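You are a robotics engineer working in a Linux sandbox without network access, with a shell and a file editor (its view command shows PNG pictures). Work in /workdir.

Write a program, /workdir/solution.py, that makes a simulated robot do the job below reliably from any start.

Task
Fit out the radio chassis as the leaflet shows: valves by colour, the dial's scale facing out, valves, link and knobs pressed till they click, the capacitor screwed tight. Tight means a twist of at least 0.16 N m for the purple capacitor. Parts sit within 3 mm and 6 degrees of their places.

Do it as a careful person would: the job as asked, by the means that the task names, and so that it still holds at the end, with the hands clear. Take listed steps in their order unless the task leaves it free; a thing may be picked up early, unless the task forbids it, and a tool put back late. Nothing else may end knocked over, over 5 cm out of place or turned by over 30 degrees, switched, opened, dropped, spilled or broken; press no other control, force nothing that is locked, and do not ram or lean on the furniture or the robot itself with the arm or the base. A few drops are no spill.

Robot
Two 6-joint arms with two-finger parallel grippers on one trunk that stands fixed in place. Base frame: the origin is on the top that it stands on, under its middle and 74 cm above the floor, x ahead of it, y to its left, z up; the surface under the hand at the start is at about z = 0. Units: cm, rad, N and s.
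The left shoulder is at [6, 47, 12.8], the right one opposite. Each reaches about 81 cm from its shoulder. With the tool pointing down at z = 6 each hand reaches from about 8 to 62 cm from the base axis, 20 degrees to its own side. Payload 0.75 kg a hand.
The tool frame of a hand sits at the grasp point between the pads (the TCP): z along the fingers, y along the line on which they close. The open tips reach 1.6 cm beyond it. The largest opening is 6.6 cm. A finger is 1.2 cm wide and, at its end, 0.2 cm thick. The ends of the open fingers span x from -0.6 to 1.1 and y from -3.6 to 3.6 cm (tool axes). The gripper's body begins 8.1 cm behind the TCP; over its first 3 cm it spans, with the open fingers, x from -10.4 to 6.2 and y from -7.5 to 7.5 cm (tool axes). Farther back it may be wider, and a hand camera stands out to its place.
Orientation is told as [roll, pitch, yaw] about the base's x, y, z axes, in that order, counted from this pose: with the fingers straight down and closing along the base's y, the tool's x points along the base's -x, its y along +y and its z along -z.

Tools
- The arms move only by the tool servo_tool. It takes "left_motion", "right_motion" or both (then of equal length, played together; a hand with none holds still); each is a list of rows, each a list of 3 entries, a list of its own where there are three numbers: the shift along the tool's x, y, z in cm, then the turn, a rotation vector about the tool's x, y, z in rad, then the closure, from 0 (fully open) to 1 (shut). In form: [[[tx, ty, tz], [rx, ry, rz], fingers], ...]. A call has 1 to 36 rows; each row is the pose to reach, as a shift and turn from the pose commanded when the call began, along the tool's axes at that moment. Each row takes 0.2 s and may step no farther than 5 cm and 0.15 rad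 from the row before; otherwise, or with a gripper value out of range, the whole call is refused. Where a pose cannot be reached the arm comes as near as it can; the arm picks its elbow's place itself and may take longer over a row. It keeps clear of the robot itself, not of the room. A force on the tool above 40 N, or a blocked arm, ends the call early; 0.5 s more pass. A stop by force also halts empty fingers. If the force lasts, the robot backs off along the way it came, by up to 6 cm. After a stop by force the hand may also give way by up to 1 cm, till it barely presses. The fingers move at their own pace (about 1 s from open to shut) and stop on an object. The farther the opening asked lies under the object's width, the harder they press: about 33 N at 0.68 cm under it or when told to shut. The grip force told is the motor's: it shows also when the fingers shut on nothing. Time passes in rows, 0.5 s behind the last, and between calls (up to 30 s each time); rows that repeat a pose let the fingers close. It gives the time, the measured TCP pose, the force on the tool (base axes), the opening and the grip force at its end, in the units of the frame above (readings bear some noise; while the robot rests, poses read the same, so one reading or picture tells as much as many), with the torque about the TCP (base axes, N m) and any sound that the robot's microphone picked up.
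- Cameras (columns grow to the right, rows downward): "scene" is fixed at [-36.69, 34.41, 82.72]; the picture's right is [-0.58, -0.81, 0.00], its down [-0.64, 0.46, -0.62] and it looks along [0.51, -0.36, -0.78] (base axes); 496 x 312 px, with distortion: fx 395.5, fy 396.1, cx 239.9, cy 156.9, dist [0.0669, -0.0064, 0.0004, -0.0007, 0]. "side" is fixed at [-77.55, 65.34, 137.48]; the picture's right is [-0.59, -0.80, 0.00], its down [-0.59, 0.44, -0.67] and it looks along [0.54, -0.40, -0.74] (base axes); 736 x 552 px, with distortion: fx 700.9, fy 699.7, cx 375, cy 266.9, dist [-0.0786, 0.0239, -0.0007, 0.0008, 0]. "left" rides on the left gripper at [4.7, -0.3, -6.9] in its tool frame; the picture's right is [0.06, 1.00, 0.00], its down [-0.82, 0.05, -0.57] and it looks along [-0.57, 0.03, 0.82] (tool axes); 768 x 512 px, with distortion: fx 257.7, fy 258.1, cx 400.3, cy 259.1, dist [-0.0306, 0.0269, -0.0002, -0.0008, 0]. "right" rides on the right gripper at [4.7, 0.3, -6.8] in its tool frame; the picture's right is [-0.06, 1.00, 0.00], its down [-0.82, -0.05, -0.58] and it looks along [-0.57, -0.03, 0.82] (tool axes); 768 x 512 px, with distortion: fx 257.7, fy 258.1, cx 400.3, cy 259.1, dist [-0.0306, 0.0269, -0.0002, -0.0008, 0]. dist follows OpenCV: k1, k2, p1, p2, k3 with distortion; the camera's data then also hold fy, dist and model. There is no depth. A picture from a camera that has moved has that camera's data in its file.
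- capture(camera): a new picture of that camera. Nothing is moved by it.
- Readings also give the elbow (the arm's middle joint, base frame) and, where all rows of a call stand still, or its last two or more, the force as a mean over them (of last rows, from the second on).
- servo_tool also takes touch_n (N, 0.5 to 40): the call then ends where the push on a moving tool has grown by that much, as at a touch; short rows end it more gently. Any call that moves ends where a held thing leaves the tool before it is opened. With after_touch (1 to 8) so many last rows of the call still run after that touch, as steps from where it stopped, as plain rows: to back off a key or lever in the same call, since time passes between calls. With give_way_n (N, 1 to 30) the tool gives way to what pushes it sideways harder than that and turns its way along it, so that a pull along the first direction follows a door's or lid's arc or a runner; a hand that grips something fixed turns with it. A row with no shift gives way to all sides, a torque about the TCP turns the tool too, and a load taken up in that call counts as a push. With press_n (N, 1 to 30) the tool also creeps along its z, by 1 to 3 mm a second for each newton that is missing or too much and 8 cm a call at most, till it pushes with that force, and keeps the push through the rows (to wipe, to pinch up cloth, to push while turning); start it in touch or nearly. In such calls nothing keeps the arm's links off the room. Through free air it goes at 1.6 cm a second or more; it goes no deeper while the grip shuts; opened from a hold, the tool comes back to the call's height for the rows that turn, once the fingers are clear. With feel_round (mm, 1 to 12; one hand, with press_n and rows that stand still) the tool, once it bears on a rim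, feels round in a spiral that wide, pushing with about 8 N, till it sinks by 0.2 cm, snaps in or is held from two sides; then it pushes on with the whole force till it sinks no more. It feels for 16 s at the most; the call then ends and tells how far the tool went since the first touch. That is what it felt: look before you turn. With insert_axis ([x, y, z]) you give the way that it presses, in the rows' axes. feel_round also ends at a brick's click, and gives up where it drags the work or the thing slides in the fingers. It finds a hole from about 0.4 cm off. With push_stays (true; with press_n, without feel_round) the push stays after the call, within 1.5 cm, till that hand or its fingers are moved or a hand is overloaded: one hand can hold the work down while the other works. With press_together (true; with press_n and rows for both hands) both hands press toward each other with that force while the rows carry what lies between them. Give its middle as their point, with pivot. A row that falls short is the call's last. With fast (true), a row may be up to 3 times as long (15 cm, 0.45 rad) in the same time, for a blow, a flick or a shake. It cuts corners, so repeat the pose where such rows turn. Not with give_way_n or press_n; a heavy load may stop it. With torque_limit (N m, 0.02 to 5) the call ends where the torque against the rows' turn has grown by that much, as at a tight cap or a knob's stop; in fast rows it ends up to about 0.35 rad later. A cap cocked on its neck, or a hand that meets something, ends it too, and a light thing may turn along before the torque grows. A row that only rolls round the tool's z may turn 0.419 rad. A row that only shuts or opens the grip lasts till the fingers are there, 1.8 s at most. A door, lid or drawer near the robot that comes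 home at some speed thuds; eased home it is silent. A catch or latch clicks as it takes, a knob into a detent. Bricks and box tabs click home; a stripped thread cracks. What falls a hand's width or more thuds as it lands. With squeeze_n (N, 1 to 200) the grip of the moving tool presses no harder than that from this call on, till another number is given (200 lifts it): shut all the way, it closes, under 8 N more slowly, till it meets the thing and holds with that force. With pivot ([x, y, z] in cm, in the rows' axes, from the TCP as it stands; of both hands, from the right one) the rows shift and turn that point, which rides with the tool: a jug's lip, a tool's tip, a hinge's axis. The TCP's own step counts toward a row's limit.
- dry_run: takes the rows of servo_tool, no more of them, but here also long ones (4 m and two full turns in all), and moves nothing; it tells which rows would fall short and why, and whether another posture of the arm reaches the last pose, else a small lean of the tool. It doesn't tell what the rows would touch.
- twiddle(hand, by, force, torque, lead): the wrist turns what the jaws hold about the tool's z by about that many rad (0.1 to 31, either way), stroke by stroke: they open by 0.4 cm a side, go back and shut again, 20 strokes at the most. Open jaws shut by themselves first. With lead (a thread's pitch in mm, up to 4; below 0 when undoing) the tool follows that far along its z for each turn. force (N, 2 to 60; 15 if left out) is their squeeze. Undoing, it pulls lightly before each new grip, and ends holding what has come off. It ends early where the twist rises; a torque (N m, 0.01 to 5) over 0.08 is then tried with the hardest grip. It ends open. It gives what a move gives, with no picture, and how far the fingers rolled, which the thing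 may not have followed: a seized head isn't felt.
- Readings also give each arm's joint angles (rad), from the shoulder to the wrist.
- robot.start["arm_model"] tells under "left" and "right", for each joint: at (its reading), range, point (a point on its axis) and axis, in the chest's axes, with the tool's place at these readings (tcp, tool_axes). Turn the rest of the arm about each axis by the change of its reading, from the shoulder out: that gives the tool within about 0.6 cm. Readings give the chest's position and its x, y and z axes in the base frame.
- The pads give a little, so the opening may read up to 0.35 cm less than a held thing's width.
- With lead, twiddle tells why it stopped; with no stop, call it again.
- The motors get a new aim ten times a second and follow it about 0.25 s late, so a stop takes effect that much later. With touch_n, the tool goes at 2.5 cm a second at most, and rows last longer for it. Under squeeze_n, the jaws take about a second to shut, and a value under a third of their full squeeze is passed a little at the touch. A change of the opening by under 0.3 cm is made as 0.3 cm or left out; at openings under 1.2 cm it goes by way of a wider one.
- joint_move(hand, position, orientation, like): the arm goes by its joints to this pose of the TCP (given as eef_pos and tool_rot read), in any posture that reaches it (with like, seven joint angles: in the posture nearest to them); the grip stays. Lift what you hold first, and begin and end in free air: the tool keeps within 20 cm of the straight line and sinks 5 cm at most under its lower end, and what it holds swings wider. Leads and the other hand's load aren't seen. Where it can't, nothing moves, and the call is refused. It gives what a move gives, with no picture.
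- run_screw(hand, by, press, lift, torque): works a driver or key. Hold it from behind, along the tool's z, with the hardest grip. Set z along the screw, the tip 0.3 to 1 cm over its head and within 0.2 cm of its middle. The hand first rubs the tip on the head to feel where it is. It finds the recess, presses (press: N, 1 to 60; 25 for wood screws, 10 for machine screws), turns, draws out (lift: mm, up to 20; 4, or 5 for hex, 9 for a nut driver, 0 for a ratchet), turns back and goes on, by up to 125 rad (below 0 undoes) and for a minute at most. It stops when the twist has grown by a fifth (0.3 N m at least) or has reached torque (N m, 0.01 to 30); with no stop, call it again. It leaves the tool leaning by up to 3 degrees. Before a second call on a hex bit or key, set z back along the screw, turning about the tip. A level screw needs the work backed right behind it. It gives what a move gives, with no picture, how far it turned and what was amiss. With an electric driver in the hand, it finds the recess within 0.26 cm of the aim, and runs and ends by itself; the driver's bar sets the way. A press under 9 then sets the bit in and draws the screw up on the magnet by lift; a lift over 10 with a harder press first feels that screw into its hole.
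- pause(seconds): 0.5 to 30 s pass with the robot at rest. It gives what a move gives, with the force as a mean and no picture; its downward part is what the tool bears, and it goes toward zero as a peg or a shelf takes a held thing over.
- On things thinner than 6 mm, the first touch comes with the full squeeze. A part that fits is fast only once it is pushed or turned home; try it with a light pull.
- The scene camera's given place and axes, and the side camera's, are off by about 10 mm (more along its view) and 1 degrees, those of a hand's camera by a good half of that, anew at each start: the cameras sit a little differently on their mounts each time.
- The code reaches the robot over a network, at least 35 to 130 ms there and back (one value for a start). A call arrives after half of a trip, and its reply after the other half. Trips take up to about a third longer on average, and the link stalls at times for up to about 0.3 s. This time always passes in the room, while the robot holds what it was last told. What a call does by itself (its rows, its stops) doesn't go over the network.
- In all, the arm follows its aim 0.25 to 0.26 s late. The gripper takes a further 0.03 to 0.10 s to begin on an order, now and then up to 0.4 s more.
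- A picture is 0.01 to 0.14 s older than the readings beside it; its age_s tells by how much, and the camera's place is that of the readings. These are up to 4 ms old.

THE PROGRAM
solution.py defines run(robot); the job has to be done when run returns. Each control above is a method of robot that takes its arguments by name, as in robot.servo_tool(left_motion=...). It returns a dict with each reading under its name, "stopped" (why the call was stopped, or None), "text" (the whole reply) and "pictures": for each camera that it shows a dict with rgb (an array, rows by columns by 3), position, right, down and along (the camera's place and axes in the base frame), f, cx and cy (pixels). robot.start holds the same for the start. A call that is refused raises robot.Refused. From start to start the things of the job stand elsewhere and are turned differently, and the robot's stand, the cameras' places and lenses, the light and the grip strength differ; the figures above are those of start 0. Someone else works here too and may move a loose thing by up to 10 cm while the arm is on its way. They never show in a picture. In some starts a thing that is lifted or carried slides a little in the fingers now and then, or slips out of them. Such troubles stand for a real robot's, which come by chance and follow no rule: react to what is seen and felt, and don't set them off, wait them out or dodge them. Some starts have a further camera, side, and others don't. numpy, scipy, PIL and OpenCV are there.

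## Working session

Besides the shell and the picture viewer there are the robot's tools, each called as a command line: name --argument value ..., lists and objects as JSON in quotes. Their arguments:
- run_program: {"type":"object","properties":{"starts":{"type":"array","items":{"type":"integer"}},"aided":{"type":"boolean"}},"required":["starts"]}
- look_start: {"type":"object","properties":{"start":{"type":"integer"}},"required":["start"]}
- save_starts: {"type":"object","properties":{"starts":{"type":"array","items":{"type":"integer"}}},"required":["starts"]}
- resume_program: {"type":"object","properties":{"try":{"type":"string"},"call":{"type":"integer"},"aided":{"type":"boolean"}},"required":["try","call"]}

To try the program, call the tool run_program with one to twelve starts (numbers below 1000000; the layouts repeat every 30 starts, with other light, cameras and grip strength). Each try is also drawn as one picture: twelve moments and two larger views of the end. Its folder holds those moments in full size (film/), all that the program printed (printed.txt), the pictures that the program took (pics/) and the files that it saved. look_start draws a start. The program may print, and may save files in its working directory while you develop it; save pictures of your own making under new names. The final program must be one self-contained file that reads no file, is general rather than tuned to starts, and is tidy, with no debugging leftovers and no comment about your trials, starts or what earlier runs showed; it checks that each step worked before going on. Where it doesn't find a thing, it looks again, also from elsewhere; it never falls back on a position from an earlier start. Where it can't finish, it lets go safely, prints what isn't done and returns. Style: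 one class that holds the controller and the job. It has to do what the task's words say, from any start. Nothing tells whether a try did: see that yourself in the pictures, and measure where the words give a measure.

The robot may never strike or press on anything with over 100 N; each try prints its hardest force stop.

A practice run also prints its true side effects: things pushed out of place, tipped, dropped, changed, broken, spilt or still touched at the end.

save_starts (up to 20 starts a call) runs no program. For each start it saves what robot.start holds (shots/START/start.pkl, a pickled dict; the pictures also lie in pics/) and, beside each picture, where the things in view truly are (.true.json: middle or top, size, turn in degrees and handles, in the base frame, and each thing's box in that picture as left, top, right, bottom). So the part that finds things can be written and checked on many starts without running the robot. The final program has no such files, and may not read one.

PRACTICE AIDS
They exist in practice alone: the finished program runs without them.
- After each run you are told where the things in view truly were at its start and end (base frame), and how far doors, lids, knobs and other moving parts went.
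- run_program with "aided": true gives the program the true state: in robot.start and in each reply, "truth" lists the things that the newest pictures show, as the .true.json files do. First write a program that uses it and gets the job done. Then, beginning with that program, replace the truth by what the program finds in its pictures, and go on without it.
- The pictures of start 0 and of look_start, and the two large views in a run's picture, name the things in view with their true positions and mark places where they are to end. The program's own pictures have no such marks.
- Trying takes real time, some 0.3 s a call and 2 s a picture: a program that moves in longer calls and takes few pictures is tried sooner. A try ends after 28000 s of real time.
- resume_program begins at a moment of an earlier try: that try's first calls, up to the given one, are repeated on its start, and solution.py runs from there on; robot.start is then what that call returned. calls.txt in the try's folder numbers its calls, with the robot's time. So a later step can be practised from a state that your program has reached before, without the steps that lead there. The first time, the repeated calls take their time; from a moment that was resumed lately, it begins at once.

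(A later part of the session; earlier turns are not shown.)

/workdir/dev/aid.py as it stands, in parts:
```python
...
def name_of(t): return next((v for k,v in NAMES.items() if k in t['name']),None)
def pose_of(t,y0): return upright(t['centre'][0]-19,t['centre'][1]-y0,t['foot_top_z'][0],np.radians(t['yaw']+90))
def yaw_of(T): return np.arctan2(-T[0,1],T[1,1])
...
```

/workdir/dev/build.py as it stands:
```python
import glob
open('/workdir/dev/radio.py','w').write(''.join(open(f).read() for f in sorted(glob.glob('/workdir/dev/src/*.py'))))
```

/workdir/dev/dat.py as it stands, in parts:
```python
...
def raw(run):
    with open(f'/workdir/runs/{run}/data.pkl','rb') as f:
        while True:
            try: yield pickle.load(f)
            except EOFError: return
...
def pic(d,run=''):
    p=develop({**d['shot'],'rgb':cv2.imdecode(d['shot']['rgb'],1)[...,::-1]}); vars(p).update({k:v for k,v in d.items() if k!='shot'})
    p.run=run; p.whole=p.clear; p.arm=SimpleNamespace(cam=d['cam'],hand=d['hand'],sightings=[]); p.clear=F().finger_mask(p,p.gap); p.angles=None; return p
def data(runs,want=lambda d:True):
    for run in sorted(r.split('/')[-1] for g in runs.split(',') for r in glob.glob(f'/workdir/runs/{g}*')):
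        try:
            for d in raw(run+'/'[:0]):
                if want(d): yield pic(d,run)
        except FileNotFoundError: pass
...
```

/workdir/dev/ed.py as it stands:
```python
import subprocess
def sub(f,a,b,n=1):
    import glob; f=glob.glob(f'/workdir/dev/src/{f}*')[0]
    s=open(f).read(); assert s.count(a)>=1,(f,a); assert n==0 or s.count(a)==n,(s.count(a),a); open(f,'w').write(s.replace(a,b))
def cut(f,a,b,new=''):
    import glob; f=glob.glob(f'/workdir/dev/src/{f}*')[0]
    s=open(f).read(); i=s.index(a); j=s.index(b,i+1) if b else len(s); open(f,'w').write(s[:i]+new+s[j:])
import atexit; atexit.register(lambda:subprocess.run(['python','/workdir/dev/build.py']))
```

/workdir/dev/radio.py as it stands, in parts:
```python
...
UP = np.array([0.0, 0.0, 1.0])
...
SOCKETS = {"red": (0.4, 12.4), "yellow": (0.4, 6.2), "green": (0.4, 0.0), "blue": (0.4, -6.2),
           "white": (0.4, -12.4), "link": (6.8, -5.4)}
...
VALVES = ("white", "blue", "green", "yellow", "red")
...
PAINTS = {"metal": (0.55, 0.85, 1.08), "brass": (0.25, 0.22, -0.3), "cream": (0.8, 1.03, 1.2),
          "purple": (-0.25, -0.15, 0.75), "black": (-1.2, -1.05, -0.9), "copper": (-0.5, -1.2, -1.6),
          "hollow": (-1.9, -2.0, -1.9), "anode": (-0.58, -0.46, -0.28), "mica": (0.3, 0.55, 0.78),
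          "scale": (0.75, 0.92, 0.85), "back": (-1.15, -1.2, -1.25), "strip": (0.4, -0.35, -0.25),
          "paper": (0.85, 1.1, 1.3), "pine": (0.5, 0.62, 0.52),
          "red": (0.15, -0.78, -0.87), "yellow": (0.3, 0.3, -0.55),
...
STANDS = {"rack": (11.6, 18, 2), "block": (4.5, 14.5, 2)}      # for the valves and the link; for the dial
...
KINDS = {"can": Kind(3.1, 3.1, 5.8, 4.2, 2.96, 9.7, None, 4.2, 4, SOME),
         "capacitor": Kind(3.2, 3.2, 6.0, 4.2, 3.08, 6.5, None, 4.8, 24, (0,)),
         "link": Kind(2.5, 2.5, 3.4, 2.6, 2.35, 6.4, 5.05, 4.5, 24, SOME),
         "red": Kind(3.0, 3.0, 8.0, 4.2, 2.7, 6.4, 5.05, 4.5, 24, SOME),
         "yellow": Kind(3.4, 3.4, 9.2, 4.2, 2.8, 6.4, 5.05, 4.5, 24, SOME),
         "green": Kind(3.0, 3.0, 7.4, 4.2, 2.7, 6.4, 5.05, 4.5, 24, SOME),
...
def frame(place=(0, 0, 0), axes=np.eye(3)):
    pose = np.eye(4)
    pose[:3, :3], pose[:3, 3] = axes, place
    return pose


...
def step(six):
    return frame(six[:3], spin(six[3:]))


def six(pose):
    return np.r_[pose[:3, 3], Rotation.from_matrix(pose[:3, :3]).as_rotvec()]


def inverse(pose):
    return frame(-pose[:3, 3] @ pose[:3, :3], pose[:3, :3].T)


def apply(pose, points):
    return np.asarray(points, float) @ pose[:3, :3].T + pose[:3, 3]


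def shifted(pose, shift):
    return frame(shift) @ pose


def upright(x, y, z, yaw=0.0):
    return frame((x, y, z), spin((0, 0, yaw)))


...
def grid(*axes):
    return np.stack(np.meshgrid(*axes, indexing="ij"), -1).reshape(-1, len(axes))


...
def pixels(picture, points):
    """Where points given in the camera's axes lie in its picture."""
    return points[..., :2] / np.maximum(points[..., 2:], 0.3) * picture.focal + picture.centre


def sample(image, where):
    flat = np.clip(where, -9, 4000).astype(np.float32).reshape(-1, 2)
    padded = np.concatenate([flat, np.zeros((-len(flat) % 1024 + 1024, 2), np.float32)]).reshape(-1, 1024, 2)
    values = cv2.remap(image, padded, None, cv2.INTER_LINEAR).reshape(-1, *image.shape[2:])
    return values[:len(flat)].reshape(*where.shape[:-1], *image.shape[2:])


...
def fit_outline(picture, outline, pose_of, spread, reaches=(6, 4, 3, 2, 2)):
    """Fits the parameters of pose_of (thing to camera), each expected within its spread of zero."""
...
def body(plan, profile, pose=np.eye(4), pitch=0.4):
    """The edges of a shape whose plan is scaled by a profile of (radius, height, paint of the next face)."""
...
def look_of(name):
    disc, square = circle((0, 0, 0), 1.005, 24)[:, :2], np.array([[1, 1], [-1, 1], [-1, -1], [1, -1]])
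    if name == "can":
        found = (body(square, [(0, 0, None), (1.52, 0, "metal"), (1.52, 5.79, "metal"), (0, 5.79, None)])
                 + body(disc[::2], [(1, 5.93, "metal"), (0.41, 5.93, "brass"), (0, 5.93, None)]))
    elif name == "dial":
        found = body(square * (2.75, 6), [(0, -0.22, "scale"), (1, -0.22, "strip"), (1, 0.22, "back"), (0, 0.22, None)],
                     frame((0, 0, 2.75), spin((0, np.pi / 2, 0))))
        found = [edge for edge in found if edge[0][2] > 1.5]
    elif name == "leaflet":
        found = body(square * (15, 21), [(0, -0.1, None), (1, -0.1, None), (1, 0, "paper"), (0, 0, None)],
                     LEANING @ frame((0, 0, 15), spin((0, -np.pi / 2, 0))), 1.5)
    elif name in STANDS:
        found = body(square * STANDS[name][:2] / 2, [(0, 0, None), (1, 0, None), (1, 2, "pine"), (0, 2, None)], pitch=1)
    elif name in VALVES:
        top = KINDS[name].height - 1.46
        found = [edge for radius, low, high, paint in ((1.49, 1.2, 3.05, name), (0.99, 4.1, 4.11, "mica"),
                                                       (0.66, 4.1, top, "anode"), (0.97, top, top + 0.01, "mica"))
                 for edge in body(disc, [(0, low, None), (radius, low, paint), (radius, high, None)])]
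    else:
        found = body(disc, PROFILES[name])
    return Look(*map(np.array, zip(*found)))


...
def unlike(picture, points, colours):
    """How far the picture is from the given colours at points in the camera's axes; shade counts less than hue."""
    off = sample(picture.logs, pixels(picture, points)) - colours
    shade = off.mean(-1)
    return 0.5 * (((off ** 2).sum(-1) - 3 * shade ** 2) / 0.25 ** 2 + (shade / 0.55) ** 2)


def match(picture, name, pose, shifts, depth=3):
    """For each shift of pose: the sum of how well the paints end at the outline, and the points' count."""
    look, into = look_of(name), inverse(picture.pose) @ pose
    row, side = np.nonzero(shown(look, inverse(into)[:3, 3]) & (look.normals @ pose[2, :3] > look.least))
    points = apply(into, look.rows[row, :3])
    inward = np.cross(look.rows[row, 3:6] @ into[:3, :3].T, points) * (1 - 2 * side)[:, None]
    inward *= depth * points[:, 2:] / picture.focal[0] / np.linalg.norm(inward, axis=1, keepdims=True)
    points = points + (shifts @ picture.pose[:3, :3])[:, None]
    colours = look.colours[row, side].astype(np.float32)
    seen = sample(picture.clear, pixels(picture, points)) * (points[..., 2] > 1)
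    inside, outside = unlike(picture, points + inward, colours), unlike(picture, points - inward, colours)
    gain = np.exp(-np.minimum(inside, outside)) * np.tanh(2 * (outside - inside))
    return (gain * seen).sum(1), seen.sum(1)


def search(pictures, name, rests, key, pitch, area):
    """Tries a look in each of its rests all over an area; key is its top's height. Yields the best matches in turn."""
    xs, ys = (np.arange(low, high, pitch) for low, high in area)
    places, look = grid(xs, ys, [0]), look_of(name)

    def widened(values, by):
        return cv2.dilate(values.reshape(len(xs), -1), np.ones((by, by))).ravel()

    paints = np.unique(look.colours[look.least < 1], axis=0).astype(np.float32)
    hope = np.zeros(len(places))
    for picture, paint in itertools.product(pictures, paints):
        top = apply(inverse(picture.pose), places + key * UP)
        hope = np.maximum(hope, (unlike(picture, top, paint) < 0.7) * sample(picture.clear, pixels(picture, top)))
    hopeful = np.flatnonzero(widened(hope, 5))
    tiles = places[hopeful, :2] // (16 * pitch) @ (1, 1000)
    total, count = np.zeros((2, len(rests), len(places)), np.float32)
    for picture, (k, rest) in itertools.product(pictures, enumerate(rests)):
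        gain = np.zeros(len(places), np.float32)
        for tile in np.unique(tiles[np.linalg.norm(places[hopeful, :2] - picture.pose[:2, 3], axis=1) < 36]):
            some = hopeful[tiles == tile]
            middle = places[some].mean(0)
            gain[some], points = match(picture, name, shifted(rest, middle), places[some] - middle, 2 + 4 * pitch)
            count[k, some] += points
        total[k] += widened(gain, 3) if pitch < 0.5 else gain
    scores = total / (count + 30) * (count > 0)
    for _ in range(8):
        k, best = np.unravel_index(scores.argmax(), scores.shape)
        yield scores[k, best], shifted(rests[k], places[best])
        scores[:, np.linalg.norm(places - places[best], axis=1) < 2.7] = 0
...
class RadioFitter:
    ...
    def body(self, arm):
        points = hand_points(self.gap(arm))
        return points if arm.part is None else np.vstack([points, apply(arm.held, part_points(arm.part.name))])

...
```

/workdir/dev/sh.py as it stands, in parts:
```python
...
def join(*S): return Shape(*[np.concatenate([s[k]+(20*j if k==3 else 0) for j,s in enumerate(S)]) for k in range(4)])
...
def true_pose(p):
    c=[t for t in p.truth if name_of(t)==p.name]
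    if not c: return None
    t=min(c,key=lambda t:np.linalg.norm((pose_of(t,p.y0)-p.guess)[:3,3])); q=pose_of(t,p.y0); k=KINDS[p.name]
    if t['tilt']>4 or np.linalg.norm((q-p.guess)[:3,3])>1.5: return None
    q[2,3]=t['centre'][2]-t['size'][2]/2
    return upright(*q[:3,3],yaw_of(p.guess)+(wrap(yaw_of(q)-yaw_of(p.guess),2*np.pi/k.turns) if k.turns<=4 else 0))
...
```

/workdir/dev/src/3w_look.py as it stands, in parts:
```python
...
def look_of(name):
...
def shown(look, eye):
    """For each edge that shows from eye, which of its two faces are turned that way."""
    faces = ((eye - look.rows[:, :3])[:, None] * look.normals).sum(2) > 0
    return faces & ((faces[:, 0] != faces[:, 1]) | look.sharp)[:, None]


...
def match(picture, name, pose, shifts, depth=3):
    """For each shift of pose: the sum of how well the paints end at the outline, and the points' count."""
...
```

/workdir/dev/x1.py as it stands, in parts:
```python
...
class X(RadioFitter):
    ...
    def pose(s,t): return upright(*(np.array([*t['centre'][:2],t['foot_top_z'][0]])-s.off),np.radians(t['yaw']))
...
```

```bash
cd /workdir/dev; python - <<'E'
from ed import *
cut('3w','    elif name in STANDS','    elif name in VALVES')
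cut('3w','def search','    hopeful = ','''def search(pictures, name, rests, key, pitch, area):
    """Tries a look in each of its rests all over an area, wherever the paint of key shows at the height of key.

    Yields the best matches in turn."""
    xs, ys = (np.arange(low, high, pitch) for low, high in area)
    places = grid(xs, ys, [0])

    def widened(values, by):
        return cv2.dilate(values.reshape(len(xs), -1), np.ones((by, by))).ravel()

    hope = np.zeros(len(places))
    for picture in pictures:
        at = apply(inverse(picture.pose), places + key[1] * UP)
        hope += (unlike(picture, at, np.float32(PAINTS[key[0]])) < 0.7) * sample(picture.clear, pixels(picture, at))
''')
sub('3w','''        found = [edge for radius, low, high, paint in ((1.49, 1.2, 3.05, name), (0.99, 4.1, 4.11, "mica"),
                                                       (0.66, 4.1, top, "anode"), (0.97, top, top + 0.01, "mica"))
                 for edge in body(disc, [(0, low, None), (radius, low, paint), (radius, high, None)])]
''','''        found = body(disc, [(0, 1.2, None), (1.49, 1.2, name), (1.49, 3.05, None)], pitch=0.19)
        for radius, low, high, paint in ((0.99, 4.1, 4.11, "mica"), (0.66, 4.1, top, "anode"), (0.97, top, top + 0.01, "mica")):
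            found += body(disc[::2] * 1.02, [(0, low, None), (radius, low, paint), (radius, high, None)], pitch=0.5)
''')
E
cat > se.py <<'E'
from dat import *
import time,t1
KEY={'can':('metal',5.8),'capacitor':('purple',3.5),'knob':('cream',2),'shield':('hollow',6),'link':('black',2.5),'dial':('strip',6.1),**{v:(v,2.8) for v in VALVES}}
res={}
for run in sorted(glob.glob('/workdir/runs/01[45]*')):
    run=run.split('/')[-1]; P=[pic(d) for d in raw(run) if d['tag']=='survey' and d['n']<45]; y0=P[0].y0; T=[t for p in P for t in p.truth]
    for name in sys.argv[1].split(','):
        k=KINDS[name]; foot={'dial':.6}.get(name,.9 if name in SOCKETS else 0); n={'can':6,'dial':96}.get(name,1)
        R=[upright(0,0,foot,2*np.pi*i/n/min(k.turns,4)) for i in range(n)]
        t0=time.time(); s=''
        for sc,q in list(search(P,name,R,KEY[name],.33,((-23,26),(-56-y0,56-y0))))[:5]:
            t=min((t for t in T if name_of(t)),key=lambda t:np.linalg.norm((pose_of(t,y0)-q)[:2,3])); d=np.linalg.norm((pose_of(t,y0)-q)[:2,3])
            s+=f' {sc:.2f}'+(f'*{d:.1f}' if d<1.5 and name_of(t)==name else f'({name_of(t)[:3]})' if d<4 else f'({q[0,3]+19:.0f},{q[1,3]+y0:.0f})')
        res.setdefault(name,[]).append(f'{run[9:].ljust(2)} {name[:4]}{s} {time.time()-t0:.0f}s')
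for v in res.values(): print('\n'.join(v))
E
python se.py red,yellow,green,blue,white,link,dial
```

```text
2  red 0.42*0.2 0.20(20,12) 0.16(shi) 0.09(dia) 0.08(17,10) 0s
3  red 0.34*0.1 0.22(20,22) 0.11(dia) 0.10(21,25) 0.09(19,-17) 0s
10 red 0.38*0.5 0.30(19,12) 0.16(shi) 0.10(17,10) 0.08(22,14) 0s
13 red 0.29*0.7 0.25(19,12) 0.12(22,-30) 0.09(dia) 0.08(22,10) 0s
16 red 0.33*0.6 0.26(20,12) 0.07(18,-35) 0.07(23,14) 0.07(dia) 0s
19 red 0.38*0.6 0.27(19,12) 0.10(20,-36) 0.09(22,13) 0.08(dia) 0s
23 red 0.39*0.4 0.24(20,23) 0.12(20,19) 0.11(22,-13) 0.08(21,25) 0s
27 red 0.44*0.6 0.21(20,12) 0.11(17,10) 0.09(22,-28) 0.09(dia) 0s
3  red 0.34*0.3 0.23(20,23) 0.11(20,19) 0.11(dia) 0.09(22,25) 0s
4  red 0.28*0.4 0.24(20,12) 0.10(18,-32) 0.09(17,10) 0.08(dia) 0s
7  red 0.28(20,12) 0.24*0.5 0.08(17,10) 0.08(18,-33) 0.08(23,13) 0s
8  red 0.28(19,12) 0.25*0.7 0.10(21,-22) 0.10(17,10) 0.09(dia) 0s
2  yell 0.53*0.3 0.17(20,7) 0.15(22,5) 0.14(kno) 0.13(kno) 0s
3  yell 0.31(19,16) 0.12(kno) 0.11(27,8) 0.11(14,24) 0.10(20,13) 0s
10 yell 0.54*0.3 0.19(20,5) 0.12(12,12) 0.12(13,-0) 0.11(19,8) 0s
13 yell 0.46*0.4 0.20(20,5) 0.15(12,12) 0.13(14,-1) 0.12(21,8) 0s
16 yell 0.36*0.5 0.16(20,6) 0.11(11,12) 0.10(13,-1) 0.10(12,-6) 0s
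19 yell 0.42*0.6 0.24(19,5) 0.16(21,8) 0.14(kno) 0.13(kno) 0s
23 yell 0.33*0.5 0.27(20,15) 0.14(kno) 0.12(kno) 0.09(13,23) 0s
27 yell 0.50*0.6 0.20(20,5) 0.12(kno) 0.09(17,4) 0.08(12,12) 0s
3  yell 0.30(19,16) 0.30(yel) 0.12(kno) 0.12(27,9) 0.11(14,24) 0s
4  yell 0.43*0.6 0.19(20,7) 0.12(19,5) 0.12(13,12) 0.11(kno) 0s
7  yell 0.48*0.6 0.17(20,5) 0.15(13,11) 0.13(20,8) 0.11(kno) 0s
8  yell 0.45*0.5 0.19(20,5) 0.12(12,12) 0.11(13,-1) 0.10(kno) 0s
2  gree 0.50*0.4 0.23(20,-1) 0.11(19,2) 0.09(42,-13) 0.07(18,-3) 0s
3  gree 0.26*0.6 0.25(20,10) 0.10(17,9) 0.07(21,7) 0.06(gre) 0s
10 gree 0.48*0.7 0.22(20,-1) 0.12(19,2) 0.07(22,-3) 0.06(23,-0) 0s
13 gree 0.48*0.5 0.23(20,-1) 0.10(18,1) 0.07(18,-3) 0.06(23,0) 0s
16 gree 0.48*0.3 0.24(20,-1) 0.08(21,2) 0.06(18,1) 0.06(22,-3) 0s
19 gree 0.45*0.3 0.24(20,1) 0.13(40,-17) 0.11(19,-2) 0.05(17,3) 0s
23 gree 0.45*0.4 0.27(20,10) 0.09(20,7) 0.09(18,9) 0.09(20,15) 0s
27 gree 0.54*0.8 0.19(20,-1) 0.08(18,2) 0.07(17,-3) 0.05(21,2) 0s
3  gree 0.27*0.6 0.24(20,10) 0.11(17,8) 0.09(21,7) 0.03(18,11) 0s
4  gree 0.46*0.1 0.22(20,1) 0.10(20,-2) 0.07(17,3) 0.06(23,0) 0s
7  gree 0.46*0.5 0.19(20,1) 0.10(19,-2) 0.08(23,0) 0.06(22,-3) 0s
8  gree 0.47*0.5 0.23(20,-1) 0.10(19,2) 0.06(22,1) 0.05(17,-3) 0s
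2  blue 0.43*0.5 0.20(19,-6) 0.18(21,-7) 0.08(16,-5) 0.07(21,-3) 0s
3  blue 0.50*0.6 0.23(20,3) 0.13(19,5) 0.08(-4,2) 0.08(21,0) 0s
10 blue 0.45*0.5 0.25(19,-5) 0.14(19,-8) 0.07(22,-6) 0.06(22,-9) 0s
13 blue 0.52*0.5 0.20(20,-6) 0.13(45,-20) 0.11(22,-5) 0.10(19,-8) 0s
16 blue 0.46*0.2 0.18(20,-7) 0.15(38,-23) 0.10(18,-5) 0.09(-3,1) 0s
19 blue 0.47*0.6 0.19(20,-6) 0.16(39,-20) 0.10(21,-3) 0.10(16,-5) 0s
23 blue 0.48*0.8 0.22(20,5) 0.17(18,3) 0.13(-3,2) 0.09(44,18) 0s
27 blue 0.41*0.5 0.17(19,-7) 0.13(18,-5) 0.08(21,-3) 0.07(22,-7) 0s
3  blue 0.49*0.6 0.23(20,3) 0.10(19,6) 0.09(21,0) 0.09(-3,2) 0s
4  blue 0.44*0.3 0.18(20,-6) 0.17(40,-12) 0.10(16,-5) 0.10(21,-8) 0s
7  blue 0.42*0.3 0.21(20,-6) 0.12(21,-8) 0.09(22,-4) 0.08(-4,2) 0s
8  blue 0.41*0.3 0.21(20,-6) 0.13(37,-22) 0.10(-0,-5) 0.09(-3,-0) 0s
2  whit 0.56(38,-5) 0.44*0.4 0.37(kno) 0.37(can) 0.33(44,16) 1s
3  whit 0.53*0.2 0.48(40,-16) 0.38(40,-22) 0.36(kno) 0.36(33,12) 1s
10 whit 0.58(38,10) 0.46(40,-17) 0.39*0.8 0.36(27,14) 0.35(40,18) 1s
13 whit 0.49(35,8) 0.35*0.5 0.32(40,-14) 0.32(37,-5) 0.31(kno) 1s
16 whit 0.61(40,10) 0.52(37,-5) 0.39(36,-2) 0.37*0.9 0.35(27,14) 1s
19 whit 0.41(40,7) 0.37*0.7 0.37(40,3) 0.33(can) 0.32(kno) 1s
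23 whit 0.84(40,-11) 0.37(36,10) 0.37*0.4 0.35(40,16) 0.35(kno) 1s
27 whit 0.50*0.8 0.44(35,45) 0.39(45,47) 0.36(27,9) 0.35(16,14) 1s
3  whit 0.50*0.2 0.49(40,-16) 0.44(43,7) 0.41(yel) 0.37(33,12) 1s
4  whit 0.43(39,5) 0.41*0.3 0.38(35,5) 0.36(40,19) 0.34(12,-11) 1s
7  whit 0.60(37,-5) 0.53(40,-8) 0.47(40,12) 0.42(45,-14) 0.38(28,14) 1s
8  whit 0.40*0.7 0.35(36,-3) 0.35(kno) 0.34(27,14) 0.33(36,-44) 1s
2  link 0.53*0.4 0.40(20,-11) 0.35(32,-12) 0.30(33,-7) 0.29(20,3) 0s
3  link 0.52*0.5 0.37(20,22) 0.37(20,8) 0.36(20,0) 0.29(26,-3) 0s
10 link 0.56*0.4 0.37(20,-11) 0.33(19,5) 0.33(19,11) 0.32(27,-13) 0s
13 link 0.50*0.3 0.40(33,-11) 0.36(19,-11) 0.29(18,-17) 0.28(27,-13) 0s
16 link 0.48*0.2 0.33(20,-11) 0.30(can) 0.28(29,-13) 0.26(27,-13) 0s
19 link 0.54*0.4 0.50(20,-12) 0.33(19,-5) 0.33(19,3) 0.27(26,-4) 0s
23 link 0.47*0.5 0.39(26,-3) 0.37(20,22) 0.33(20,8) 0.32(19,-1) 0s
27 link 0.59*0.3 0.40(20,-11) 0.36(19,11) 0.34(20,-4) 0.33(19,4) 0s
3  link 0.48*0.5 0.38(20,22) 0.38(20,8) 0.36(19,-1) 0.32(35,43) 0s
4  link 0.56*0.2 0.50(20,-11) 0.34(19,11) 0.31(20,-5) 0.31(33,-12) 0s
7  link 0.52*0.4 0.38(20,-11) 0.29(can) 0.28(20,3) 0.27(21,11) 0s
8  link 0.50*0.3 0.42(19,-11) 0.29(19,5) 0.29(20,-17) 0.27(20,-3) 0s
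2  dial 0.56*0.7 0.48(dia) 0.39(dia) 0.37(19,-22) 0.29(19,-33) 4s
3  dial 0.57*1.0 0.48(dia) 0.38(dia) 0.34(15,-27) 0.30(18,-16) 4s
10 dial 0.61*0.6 0.48(dia) 0.41(dia) 0.34(16,-21) 0.29(17,-33) 4s
13 dial 0.58*0.1 0.40(dia) 0.39(dia) 0.30(20,-31) 0.28(18,-20) 4s
16 dial 0.57*0.4 0.45(dia) 0.41(dia) 0.32(14,-26) 0.17(18,15) 4s
19 dial 0.57*0.6 0.45(dia) 0.41(dia) 0.33(20,-25) 0.29(17,-36) 5s
23 dial 0.40*0.4 0.29(dia) 0.29(dia) 0.21(21,-23) 0.21(19,-12) 4s
27 dial 0.54*0.2 0.42(dia) 0.41(dia) 0.33(14,-20) 0.28(21,-30) 4s
3  dial 0.56*0.7 0.45(dia) 0.36(dia) 0.36(17,-18) 0.17(lin) 4s
4  dial 0.58*0.4 0.41(dia) 0.40(dia) 0.27(16,-32) 0.25(17,-20) 4s
7  dial 0.53*0.7 0.42(dia) 0.37(dia) 0.35(16,-34) 0.29(19,-22) 4s
8  dial 0.63*0.5 0.46(dia) 0.46(dia) 0.28(20,-19) 0.28(17,-31) 4s
```

```bash
cd /workdir/dev; python - <<'E'
from ed import *
open('/workdir/dev/src/3w_look.py','a').write('''

def locate(picture, name, pose, pivot, spread, shifts, turns=((0, 0, 0),)):
    """Fits a look near pose, or near the best of some shifts and turns; these and spread are in pivot's axes.

    Gives the pose, and how well it matches (0 to 1)."""
    look = look_of(name)

    def posed(values):
        return pivot @ step(values) @ inverse(pivot) @ pose

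    def scores(values, ways):
        gain, count = match(picture, name, posed(values), ways @ pivot[:3, :3].T)
        return gain / (count + 8)

    coarse = np.array([scores(np.r_[0, 0, 0, turn], shifts) for turn in turns])
    turn, shift = np.unravel_index(coarse.argmax(), coarse.shape)
    found = []
    for start, bonus in ((np.zeros(6), 0.06), (np.r_[shifts[shift], turns[turn]], 0)):
        fit = fit_outline(picture, lambda eye: look.rows[shown(look, eye).any(1)],
                          lambda v: inverse(picture.pose) @ posed(start + v), spread, (5, 4, 3, 2))
        score = scores(start + fit.values, np.zeros((1, 3)))[0]
        found.append((score + bonus, posed(start + fit.values), score))
    return max(found, key=lambda each: each[0])[1:]
''')
E
cat > lo.py <<'E'
from sh import true_pose
from dat import *
import collections,time
rng=np.random.default_rng(0); R=collections.defaultdict(list); bad=[]
kinds=sys.argv[1].split(',') if len(sys.argv)>1 else KINDS
for p in data(sys.argv[2] if len(sys.argv)>2 else '014,015',lambda d:d.get('name') in kinds and d['tag']!='slot'):
    T=true_pose(p); name=p.name; k=KINDS[name]
    if T is None: continue
    tl=p.pose@inverse(p.cam); ax=upright(0,0,0,yaw_of(tl))[:3,:3]; t0=time.time(); rz=.05 if k.turns<=4 else 1e-4
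    if p.tag in('close','low','home'):
        g=shifted(T,(*rng.normal(0,.3 if p.tag=='close' else .07,2),0)); w=1.2 if p.tag=='close' else .45
        q,sc=locate(p,name,g,g,[.3,.3,.15,.003,.003,rz],grid(*[np.arange(-w,w+.01,.15)]*2,[0]))
    else:
        sl=rng.choice([0,0,1.2])*rng.random(); g=shifted(T,ax@(rng.normal(0,.07),0,sl+rng.normal(0,.07))); pv=frame(apply(g,k.hold*UP),ax)
        q,sc=locate(p,name,g,pv,[.15,.07,.15,.008,.02,.01 if k.turns<=4 else 1e-4],grid(np.arange(-.45,.46,.15),[0],np.arange(-2.1,.31,.15)),[(0,0,0),(0,.1,0),(0,-.1,0)])
    e=np.r_[(q-T)[:3,3]@ax,np.degrees(six(q@inverse(T))[3:]@ax)[1:],sc,time.time()-t0]; R[name,p.tag].append(e)
    if abs(e[:3]).max()>(.3 if p.tag in('over','home') else .6) or sc<.2: bad.append((p.run,p.n,name,p.tag,e[:6].round(2).tolist()))
for k in kinds:
  for tag in('close','low','held','over','home'):
    v=np.array(R[k,tag]); print(k[:5].ljust(5),tag.ljust(5),len(v),'med',np.median(v[:,:5],0),'sd',v[:,:5].std(0),'score',np.percentile(v[:,5],[0,10,50]))
print(len(bad)); 
for b in bad[:40]: print(*b)
pickle.dump(bad,open('bad.pkl','wb'))
E
time python lo.py
```

```text
can   close 42 med [-0.06 -0.02  0.04 -0.01  0.21] sd [0.08 0.07 0.09 0.03 0.49] score [0.32 0.54 0.65]
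can   low   42 med [-0.03 -0.    0.05 -0.03  0.22] sd [0.07 0.08 0.08 0.04 0.74] score [0.36 0.48 0.58]
can   held  42 med [-0.03 -0.01  0.07 -0.26  0.02] sd [0.26 0.06 0.1  2.1  0.08] score [0.31 0.47 0.6 ]
can   over  71 med [ 0.04  0.02  0.05 -0.24  0.01] sd [0.3  0.05 0.16 2.2  0.11] score [0.16 0.38 0.51]
can   home  24 med [ 0.    0.03  0.09  0.01 -0.31] sd [0.05 0.05 0.07 0.02 0.63] score [0.39 0.43 0.49]
capac close 17 med [-0.05 -0.04  0.08  0.02 -0.  ] sd [0.14 0.09 0.06 0.02 0.  ] score [0.46 0.5  0.57]
capac low   17 med [-0.09 -0.03  0.09 -0.    0.  ] sd [0.13 0.08 0.05 0.03 0.  ] score [0.38 0.47 0.55]
capac held  16 med [-0.12 -0.05  0.09  0.05 -0.  ] sd [0.15 0.06 0.11 0.58 0.  ] score [0.37 0.52 0.58]
capac over  26 med [-0.    0.02  0.06  0.19 -0.  ] sd [0.06 0.04 0.1  1.18 0.  ] score [0.14 0.29 0.54]
capac home  10 med [ 0.    0.    0.08  0.05 -0.  ] sd [0.04 0.03 0.06 0.02 0.  ] score [0.31 0.31 0.39]
link  close 10 med [-0.05  0.06  0.06  0.   -0.  ] sd [0.1  0.13 0.05 0.   0.  ] score [0.41 0.42 0.45]
link  low   10 med [-0.04  0.07  0.07 -0.    0.  ] sd [0.11 0.13 0.07 0.   0.  ] score [0.23 0.32 0.44]
link  held  10 med [-0.03  0.05  0.07  0.11  0.  ] sd [0.15 0.1  0.05 3.05 0.  ] score [0.39 0.42 0.51]
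link  over  19 med [-0.01 -0.    0.03 -0.04 -0.  ] sd [0.07 0.03 0.46 1.82 0.  ] score [0.12 0.22 0.36]
link  home  10 med [-0.02 -0.    0.04  0.   -0.  ] sd [0.04 0.03 0.03 0.   0.  ] score [0.18 0.22 0.26]
red   close 10 med [-0.07  0.07 -0.01  0.01  0.  ] sd [0.13 0.12 0.02 0.01 0.  ] score [0.12 0.13 0.19]
red   low   10 med [ 0.    0.02 -0.    0.02  0.  ] sd [0.15 0.12 0.05 0.01 0.  ] score [0.28 0.29 0.38]
red   held  10 med [-0.   -0.01 -0.    0.21 -0.  ] sd [0.12 0.05 0.12 0.54 0.  ] score [0.08 0.25 0.34]
red   over  16 med [-0.02 -0.02  0.06 -0.05 -0.  ] sd [0.15 0.04 0.26 1.5  0.  ] score [0.02 0.23 0.31]
red   home  10 med [-0.09 -0.11  0.   -0.    0.  ] sd [0.12 0.05 0.02 0.01 0.  ] score [-0.17 -0.03  0.16]
yello close 10 med [-0.15  0.17  0.02  0.01  0.  ] sd [0.18 0.11 0.02 0.02 0.  ] score [0.14 0.18 0.23]
yello low   10 med [-0.09  0.09  0.06 -0.01  0.  ] sd [0.19 0.12 0.06 0.02 0.  ] score [0.27 0.34 0.37]
yello held  10 med [-0.09  0.06  0.08  0.16  0.  ] sd [0.25 0.05 0.76 2.72 0.  ] score [0.11 0.16 0.25]
yello over  17 med [ 0.    0.02  0.03 -0.1   0.  ] sd [0.3  0.07 0.46 2.93 0.  ] score [0.21 0.26 0.33]
yello home  10 med [-0.01  0.04  0.02  0.02  0.  ] sd [0.25 0.22 0.02 0.02 0.  ] score [-0.02 -0.01  0.14]
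green close 10 med [-0.12  0.08  0.    0.01 -0.  ] sd [0.18 0.08 0.03 0.02 0.  ] score [0.24 0.29 0.36]
green low   10 med [-0.03  0.04  0.02  0.   -0.  ] sd [0.16 0.09 0.05 0.02 0.  ] score [0.43 0.44 0.52]
green held  10 med [-0.02  0.03  0.03 -0.05  0.  ] sd [0.2  0.07 0.19 0.36 0.  ] score [0.35 0.4  0.46]
green over  17 med [ 0.01 -0.02  0.09 -0.52 -0.  ] sd [0.14 0.04 0.15 1.67 0.  ] score [0.15 0.21 0.33]
green home  10 med [-0.19 -0.   -0.02 -0.01  0.  ] sd [0.19 0.22 0.03 0.02 0.  ] score [0.02 0.02 0.12]
blue  close 10 med [-0.07  0.05 -0.01 -0.   -0.  ] sd [0.12 0.07 0.03 0.02 0.  ] score [0.24 0.25 0.31]
blue  low   10 med [ 0.04 -0.01 -0.05  0.01 -0.  ] sd [0.12 0.08 0.07 0.02 0.  ] score [0.25 0.25 0.5 ]
blue  held  10 med [ 0.02  0.02  0.03 -0.32 -0.  ] sd [0.1  0.06 0.24 2.62 0.  ] score [0.31 0.33 0.39]
blue  over  20 med [ 0.06 -0.02 -0.04 -0.4  -0.  ] sd [0.1  0.04 0.26 2.48 0.  ] score [0.26 0.29 0.39]
blue  home  10 med [ 0.03 -0.03 -0.   -0.01 -0.  ] sd [0.03 0.05 0.04 0.02 0.  ] score [0.09 0.15 0.23]
white close 10 med [-0.02 -0.01  0.    0.    0.  ] sd [0.54 0.38 0.04 0.01 0.  ] score [0.   0.   0.22]
white low   10 med [ 0.05 -0.05  0.    0.    0.  ] sd [0.1  0.11 0.04 0.01 0.  ] score [-0.06 -0.05  0.  ]
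white held  20 med [-0.08 -0.   -0.05  0.    0.  ] sd [0.4  0.06 0.52 3.37 0.  ] score [-0.05 -0.    0.09]
white over  9 med [ 0.11  0.04 -0.12 -5.16  0.  ] sd [0.31 0.03 0.72 3.47 0.  ] score [0.16 0.27 0.39]
white home  9 med [-0.01 -0.05 -0.    0.    0.  ] sd [0.35 0.19 0.05 0.01 0.  ] score [-0.1  -0.02  0.13]
shiel close 10 med [ 0.14 -0.05  0.04  0.02 -0.  ] sd [0.13 0.07 0.05 0.03 0.  ] score [0.31 0.36 0.38]
shiel low   10 med [ 0.21 -0.1   0.07  0.02 -0.  ] sd [0.11 0.06 0.06 0.03 0.  ] score [0.29 0.29 0.44]
shiel held  10 med [ 0.19 -0.04  0.07 -0.12 -0.  ] sd [0.25 0.04 0.11 1.78 0.  ] score [0.12 0.21 0.27]
shiel over  15 med [-0.03 -0.06 -0.06  0.45 -0.  ] sd [0.35 0.04 0.31 2.89 0.  ] score [0.02 0.03 0.1 ]
shiel home  10 med [-0.04 -0.01  0.03  0.01  0.  ] sd [0.19 0.06 0.09 0.02 0.  ] score [0.03 0.03 0.07]
dial  close 10 med [-0.09  0.01  0.05 -0.    0.08] sd [0.43 0.06 0.05 0.   0.37] score [0.24 0.36 0.54]
dial  low   10 med [ 0.01  0.07  0.13 -0.01  0.27] sd [0.09 0.05 0.03 0.01 0.36] score [-0.01  0.02  0.15]
dial  held  11 med [-0.03  0.03  0.07 -0.14 -0.04] sd [0.21 0.04 0.77 3.85 0.35] score [0.01 0.03 0.18]
dial  over  18 med [-0.02  0.05 -0.01  0.07 -0.02] sd [0.35 0.05 0.89 3.18 0.29] score [-0.02  0.    0.07]
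dial  home  9 med [-0.09  0.12  0.03  0.   -0.01] sd [0.07 0.06 0.04 0.   0.28] score [0.29 0.34 0.51]
knob  close 32 med [ 0.11  0.01  0.08 -0.01 -0.  ] sd [0.15 0.09 0.06 0.01 0.  ] score [0.5  0.51 0.75]
knob  low   32 med [ 0.15  0.03  0.11 -0.    0.  ] sd [0.16 0.11 0.06 0.01 0.  ] score [0.17 0.29 0.41]
knob  held  31 med [ 0.14  0.03  0.1  -0.43  0.  ] sd [0.19 0.07 0.27 2.24 0.  ] score [-0.01  0.07  0.29]
knob  over  45 med [ 0.02 -0.01  0.02 -0.39  0.  ] sd [0.11 0.05 0.24 2.56 0.  ] score [-0.02  0.04  0.22]
knob  home  26 med [-0.01 -0.02 -0.   -0.   -0.  ] sd [0.08 0.09 0.06 0.01 0.  ] score [0.1  0.25 0.52]
207
014_start2 119 can over [0.88, -0.02, -0.39, -5.65, 0.05, 0.55]
014_start2 307 white over [0.42, 0.04, -0.68, -0.04, 0.0, 0.46]
014_start2 320 white home [-0.46, -0.11, -0.04, 0.01, -0.0, 0.16]
014_start2 379 green home [0.06, 0.02, -0.02, 0.01, -0.0, 0.15]
014_start2 391 yellow held [-0.19, 0.09, 0.92, 0.6, -0.0, 0.2]
014_start2 423 red over [0.18, 0.02, 1.0, -1.15, 0.0, 0.02]
014_start2 450 shield over [0.67, 0.0, 0.49, -5.36, 0.0, 0.1]
014_start2 455 shield over [-0.16, -0.12, 0.9, 0.12, -0.0, 0.06]
014_start2 471 shield home [-0.0, 0.01, 0.04, 0.01, 0.0, 0.08]
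014_start2 487 dial over [-0.01, 0.07, 0.13, -0.07, -0.06, 0.14]
014_start2 492 dial over [-0.09, 0.05, 0.01, 0.4, 0.31, 0.15]
014_start2 505 dial over [0.03, 0.12, 0.18, -0.44, 0.5, 0.05]
014_start3 108 can over [0.69, 0.07, -0.3, -5.34, 0.02, 0.59]
014_start3 155 capacitor over [-0.02, 0.04, 0.05, 0.54, 0.0, 0.14]
015_start10 121 can over [-0.98, 0.02, 0.45, 6.8, 0.04, 0.45]
015_start10 151 can held [0.74, -0.05, -0.01, -5.68, -0.08, 0.6]
015_start10 303 white low [0.04, 0.03, 0.0, -0.02, 0.0, -0.05]
015_start10 307 white held [-0.89, 0.05, -0.22, 6.48, 0.0, 0.08]
015_start10 310 white held [-0.52, 0.04, 1.33, 5.51, 0.0, 0.36]
015_start10 314 white held [-0.63, 0.09, 1.07, 5.6, -0.0, 0.34]
015_start10 323 white home [0.06, 0.21, 0.0, 0.0, 0.0, 0.0]
015_start10 344 blue held [-0.11, -0.0, -0.73, 5.62, -0.0, 0.35]
015_start10 346 blue over [0.06, -0.05, -0.53, 4.4, 0.0, 0.44]
015_start10 368 blue home [0.01, -0.02, 0.0, -0.01, 0.0, 0.16]
015_start10 403 green home [-0.3, -0.0, -0.01, -0.01, 0.0, 0.02]
015_start10 417 yellow over [-0.67, -0.03, 0.63, 5.82, 0.0, 0.3]
015_start10 422 yellow over [-0.03, 0.14, 0.34, -0.56, 0.0, 0.29]
015_start10 431 yellow home [-0.13, -0.04, 0.01, -0.01, 0.0, -0.02]
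015_start10 436 red close [-0.34, 0.01, -0.0, 0.01, 0.0, 0.13]
015_start10 445 red over [-0.57, 0.03, 0.3, 5.94, -0.0, 0.25]
015_start10 463 red home [-0.22, 0.02, -0.0, 0.01, 0.0, 0.02]
015_start10 490 shield over [-0.03, -0.01, -0.14, 0.88, -0.0, 0.16]
015_start10 492 shield over [0.13, -0.06, -0.21, 0.45, -0.0, 0.18]
015_start10 504 shield home [-0.14, -0.07, 0.07, -0.0, 0.0, 0.07]
015_start10 510 dial close [-1.21, 0.06, 0.04, -0.0, -0.33, 0.61]
015_start10 516 dial low [0.19, 0.07, 0.11, -0.01, 0.39, 0.02]
015_start10 520 dial held [0.04, 0.07, 0.1, -0.48, 0.41, 0.08]
015_start10 522 dial over [0.09, 0.11, -0.07, -0.03, -0.08, 0.02]
015_start10 527 dial over [0.17, 0.03, -0.06, -0.34, -0.16, 0.03]
015_start10 532 dial over [-0.09, 0.04, -2.14, -5.72, 0.04, 0.04]
real	0m39.687s
user	0m41.991s
sys	0m1.317s
```

```bash
cd /workdir/dev; python - <<'E'
from ed import *
cut('3w','def match','def search','''def probes(picture, rows, into, shifts):
    """Outline points in the camera's axes for each shift, which of them are in view, and a pixel's step to their left."""
    points = apply(into, rows[:, :3])
    left = np.cross(rows[:, 3:6] @ into[:3, :3].T, points)
    left *= points[:, 2:] / picture.focal[0] / np.linalg.norm(left, axis=1, keepdims=True)
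    points = points + (shifts @ picture.pose[:3, :3])[:, None]
    return points, sample(picture.clear, pixels(picture, points)) * (points[..., 2] > 1), left


def match(picture, name, pose, shifts, depth=3):
    """For each shift of pose: how well the paints end at the outline, summed, and the count of its points in view."""
    look, into = look_of(name), inverse(picture.pose) @ pose
    row, side = np.nonzero(shown(look, inverse(into)[:3, 3]) & (look.normals @ pose[2, :3] > look.least))
    points, seen, left = probes(picture, look.rows[row], into, shifts)
    inward, colours = depth * left * (1 - 2 * side)[:, None], np.float32(look.colours[row, side])
    inside, outside = unlike(picture, points + inward, colours), unlike(picture, points - inward, colours)
    return (np.exp(-np.minimum(inside, outside)) * np.tanh(2 * (outside - inside)) * seen).sum(1), seen.sum(1)


def contrast(picture, name, pose, shifts):
    """For each shift of pose: how crisp an edge the picture has along the outline, whatever its colours."""
    look, into = look_of(name), inverse(picture.pose) @ pose
    points, seen, left = probes(picture, look.rows[shown(look, inverse(into)[:3, 3]).any(1)], into, shifts)
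    at = pixels(picture, points)
    across = pixels(picture, points + 1.5 * left) - at
    steps = [np.linalg.norm(sample(picture.logs, at + way) - sample(picture.logs, at - way), axis=2)
             for way in (across, across[..., ::-1] * (1, -1))]
    return ((steps[0] - steps[1]) / (steps[0] + steps[1] + 0.12) * seen).sum(1) / (seen.sum(1) + 8)


''')
cut('3w','def locate',None,'''def locate(picture, name, pose, pivot, spread, shifts, turns=((0, 0, 0),), W=(1,1), margin=0.1):
    """Fits a look near pose, or near the best of some shifts and turns; these and spread are in pivot's axes.

    Gives the pose, and how well it matches (0 to 1)."""
    look = look_of(name)

    def posed(values):
        return pivot @ step(values) @ inverse(pivot) @ pose

    def scores(values, ways):
        gain, count = match(picture, name, posed(values), ways @ pivot[:3, :3].T)
        return (W[0] * gain / (count + 8) + W[1] * contrast(picture, name, posed(values), ways @ pivot[:3, :3].T)) / sum(W)

    coarse = np.array([scores(np.r_[0, 0, 0, turn], shifts) for turn in turns])
    turn, shift = np.unravel_index(coarse.argmax(), coarse.shape)
    found = []
    for start, bonus in ((np.zeros(6), margin), (np.r_[shifts[shift], turns[turn]], 0)):
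        fit = fit_outline(picture, lambda eye: look.rows[shown(look, eye).any(1)],
                          lambda v: inverse(picture.pose) @ posed(start + v), spread, (5, 4, 3, 2))
        score = scores(start + fit.values, np.zeros((1, 3)))[0]
        found.append((score + bonus, posed(start + fit.values), score))
    locate.found = found
    return max(found, key=lambda each: each[0])[1:]
''')
E
cat > lo2.py <<'E'
from sh import true_pose
from dat import *
import collections,time
rng=np.random.default_rng(0); R=collections.defaultdict(list); bad=[]
kinds=sys.argv[1].split(',') if len(sys.argv)>1 and sys.argv[1]!='all' else KINDS
WS=[(0,1),(1,2)] if len(sys.argv)<3 else eval(sys.argv[2])
for p in data('014,015',lambda d:d.get('name') in kinds and d['tag'] in('held','over')):
    T=true_pose(p); name=p.name; k=KINDS[name]
    if T is None: continue
    tl=p.pose@inverse(p.cam); ax=upright(0,0,0,yaw_of(tl))[:3,:3]
    def go(g,W):
        pv=frame(apply(g,k.hold*UP),ax); locate(p,name,g,pv,[.1,.07,.1,.008,.015,.01 if k.turns<=4 else 1e-4],grid(np.arange(-.16,.17,.08),[0],np.arange(-2,.21,.06)),W=W,margin=0); return locate.found
    T=go(T,(0,1))[0][1]
    for W in WS:
      for sl in (0,.5+rng.random()):
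        f=go(shifted(T,ax@(rng.normal(0,.06),0,sl+rng.normal(0,.06))),W); e=[abs((x[1]-T)[:3,3]).max() for x in f]
        R[name,W,sl>0].append((f[0][2],f[1][2],*e))
for k in kinds:
  for W in WS:
    a=np.array(R[k,W,False]); b=np.array(R[k,W,True]); d=b[:,1]-b[:,0]
    print(k[:5].ljust(5),W,len(a),'still: score',np.percentile(a[:,0],[0,10,50]),'err',np.percentile(a[:,2],[50,90,100]),'false adv',np.sort((a[:,1]-a[:,0])[a[:,3]>.25])[-3:],'| slid: ok',(b[:,3]<.25).mean().round(2),'adv',np.percentile(d[b[:,3]<.25],[0,10,50]))
E
time python lo2.py
```

```text
can   (0, 1) 113 still: score [0.36 0.46 0.53] err [0.02 0.1  0.18] false adv [0.07] | slid: ok 0.98 adv [0.15 0.24 0.3 ]
can   (1, 2) 113 still: score [0.26 0.45 0.52] err [0.02 0.09 0.14] false adv [0.06 0.31] | slid: ok 0.97 adv [0.1  0.32 0.4 ]
capac (0, 1) 42 still: score [0.29 0.42 0.47] err [0.02 0.06 0.14] false adv [] | slid: ok 0.98 adv [0.12 0.16 0.24]
capac (1, 2) 42 still: score [0.19 0.36 0.5 ] err [0.02 0.09 0.17] false adv [] | slid: ok 1.0 adv [0.14 0.19 0.29]
link  (0, 1) 29 still: score [0.08 0.11 0.24] err [0.03 0.08 0.16] false adv [0.1  0.15 0.26] | slid: ok 0.9 adv [0.   0.06 0.27]
link  (1, 2) 29 still: score [0.17 0.19 0.3 ] err [0.03 0.1  0.16] false adv [0.01 0.22] | slid: ok 0.97 adv [0.02 0.2  0.28]
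red   (0, 1) 26 still: score [0.11 0.44 0.52] err [0.04 0.11 0.13] false adv [0.03 0.06] | slid: ok 0.92 adv [0.09 0.14 0.27]
red   (1, 2) 26 still: score [0.14 0.36 0.46] err [0.03 0.06 0.13] false adv [0.03 0.33] | slid: ok 0.92 adv [0.03 0.14 0.27]
yello (0, 1) 27 still: score [0.03 0.29 0.51] err [0.03 0.09 0.17] false adv [0.06 0.13 0.37] | slid: ok 0.81 adv [0.16 0.18 0.28]
yello (1, 2) 27 still: score [-0.02  0.21  0.45] err [0.04 0.12 0.17] false adv [0.09 0.2  0.32] | slid: ok 0.81 adv [0.08 0.22 0.26]
green (0, 1) 27 still: score [0.15 0.36 0.53] err [0.04 0.09 0.12] false adv [0.19 0.21 0.33] | slid: ok 0.89 adv [0.18 0.24 0.31]
green (1, 2) 27 still: score [0.09 0.3  0.46] err [0.03 0.09 0.12] false adv [0.28 0.31 0.37] | slid: ok 0.89 adv [0.06 0.1  0.32]
blue  (0, 1) 30 still: score [0.31 0.51 0.55] err [0.03 0.05 0.08] false adv [0.02 0.05] | slid: ok 0.9 adv [0.21 0.28 0.36]
blue  (1, 2) 30 still: score [0.29 0.43 0.5 ] err [0.03 0.07 0.1 ] false adv [-0.    0.03  0.03] | slid: ok 0.9 adv [0.12 0.2  0.33]
white (0, 1) 29 still: score [-0.09  0.    0.28] err [0.06 0.1  0.14] false adv [0.05 0.07 0.34] | slid: ok 0.48 adv [-0.54 -0.01  0.27]
white (1, 2) 29 still: score [-0.03  0.    0.18] err [0.05 0.1  0.12] false adv [0.08 0.09 0.27] | slid: ok 0.38 adv [0.12 0.17 0.26]
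shiel (0, 1) 25 still: score [0.21 0.38 0.49] err [0.03 0.1  0.22] false adv [] | slid: ok 0.84 adv [0.05 0.22 0.29]
shiel (1, 2) 25 still: score [0.17 0.3  0.37] err [0.03 0.08 0.15] false adv [0.09] | slid: ok 0.92 adv [0.02 0.17 0.24]
dial  (0, 1) 29 still: score [0.03 0.21 0.51] err [0.05 0.11 0.15] false adv [0.07 0.17 0.24] | slid: ok 0.72 adv [-0.02  0.09  0.29]
dial  (1, 2) 29 still: score [0.02 0.14 0.39] err [0.05 0.11 0.13] false adv [0.07 0.13 0.14] | slid: ok 0.59 adv [0.02 0.07 0.18]
knob  (0, 1) 76 still: score [0.06 0.12 0.5 ] err [0.02 0.08 0.14] false adv [0.02 0.04 0.19] | slid: ok 0.91 adv [0.03 0.26 0.45]
knob  (1, 2) 76 still: score [0.04 0.1  0.42] err [0.02 0.08 0.2 ] false adv [0.04 0.46] | slid: ok 0.88 adv [0.12 0.19 0.39]
real	0m41.716s
user	0m43.046s
sys	0m0.512s
```

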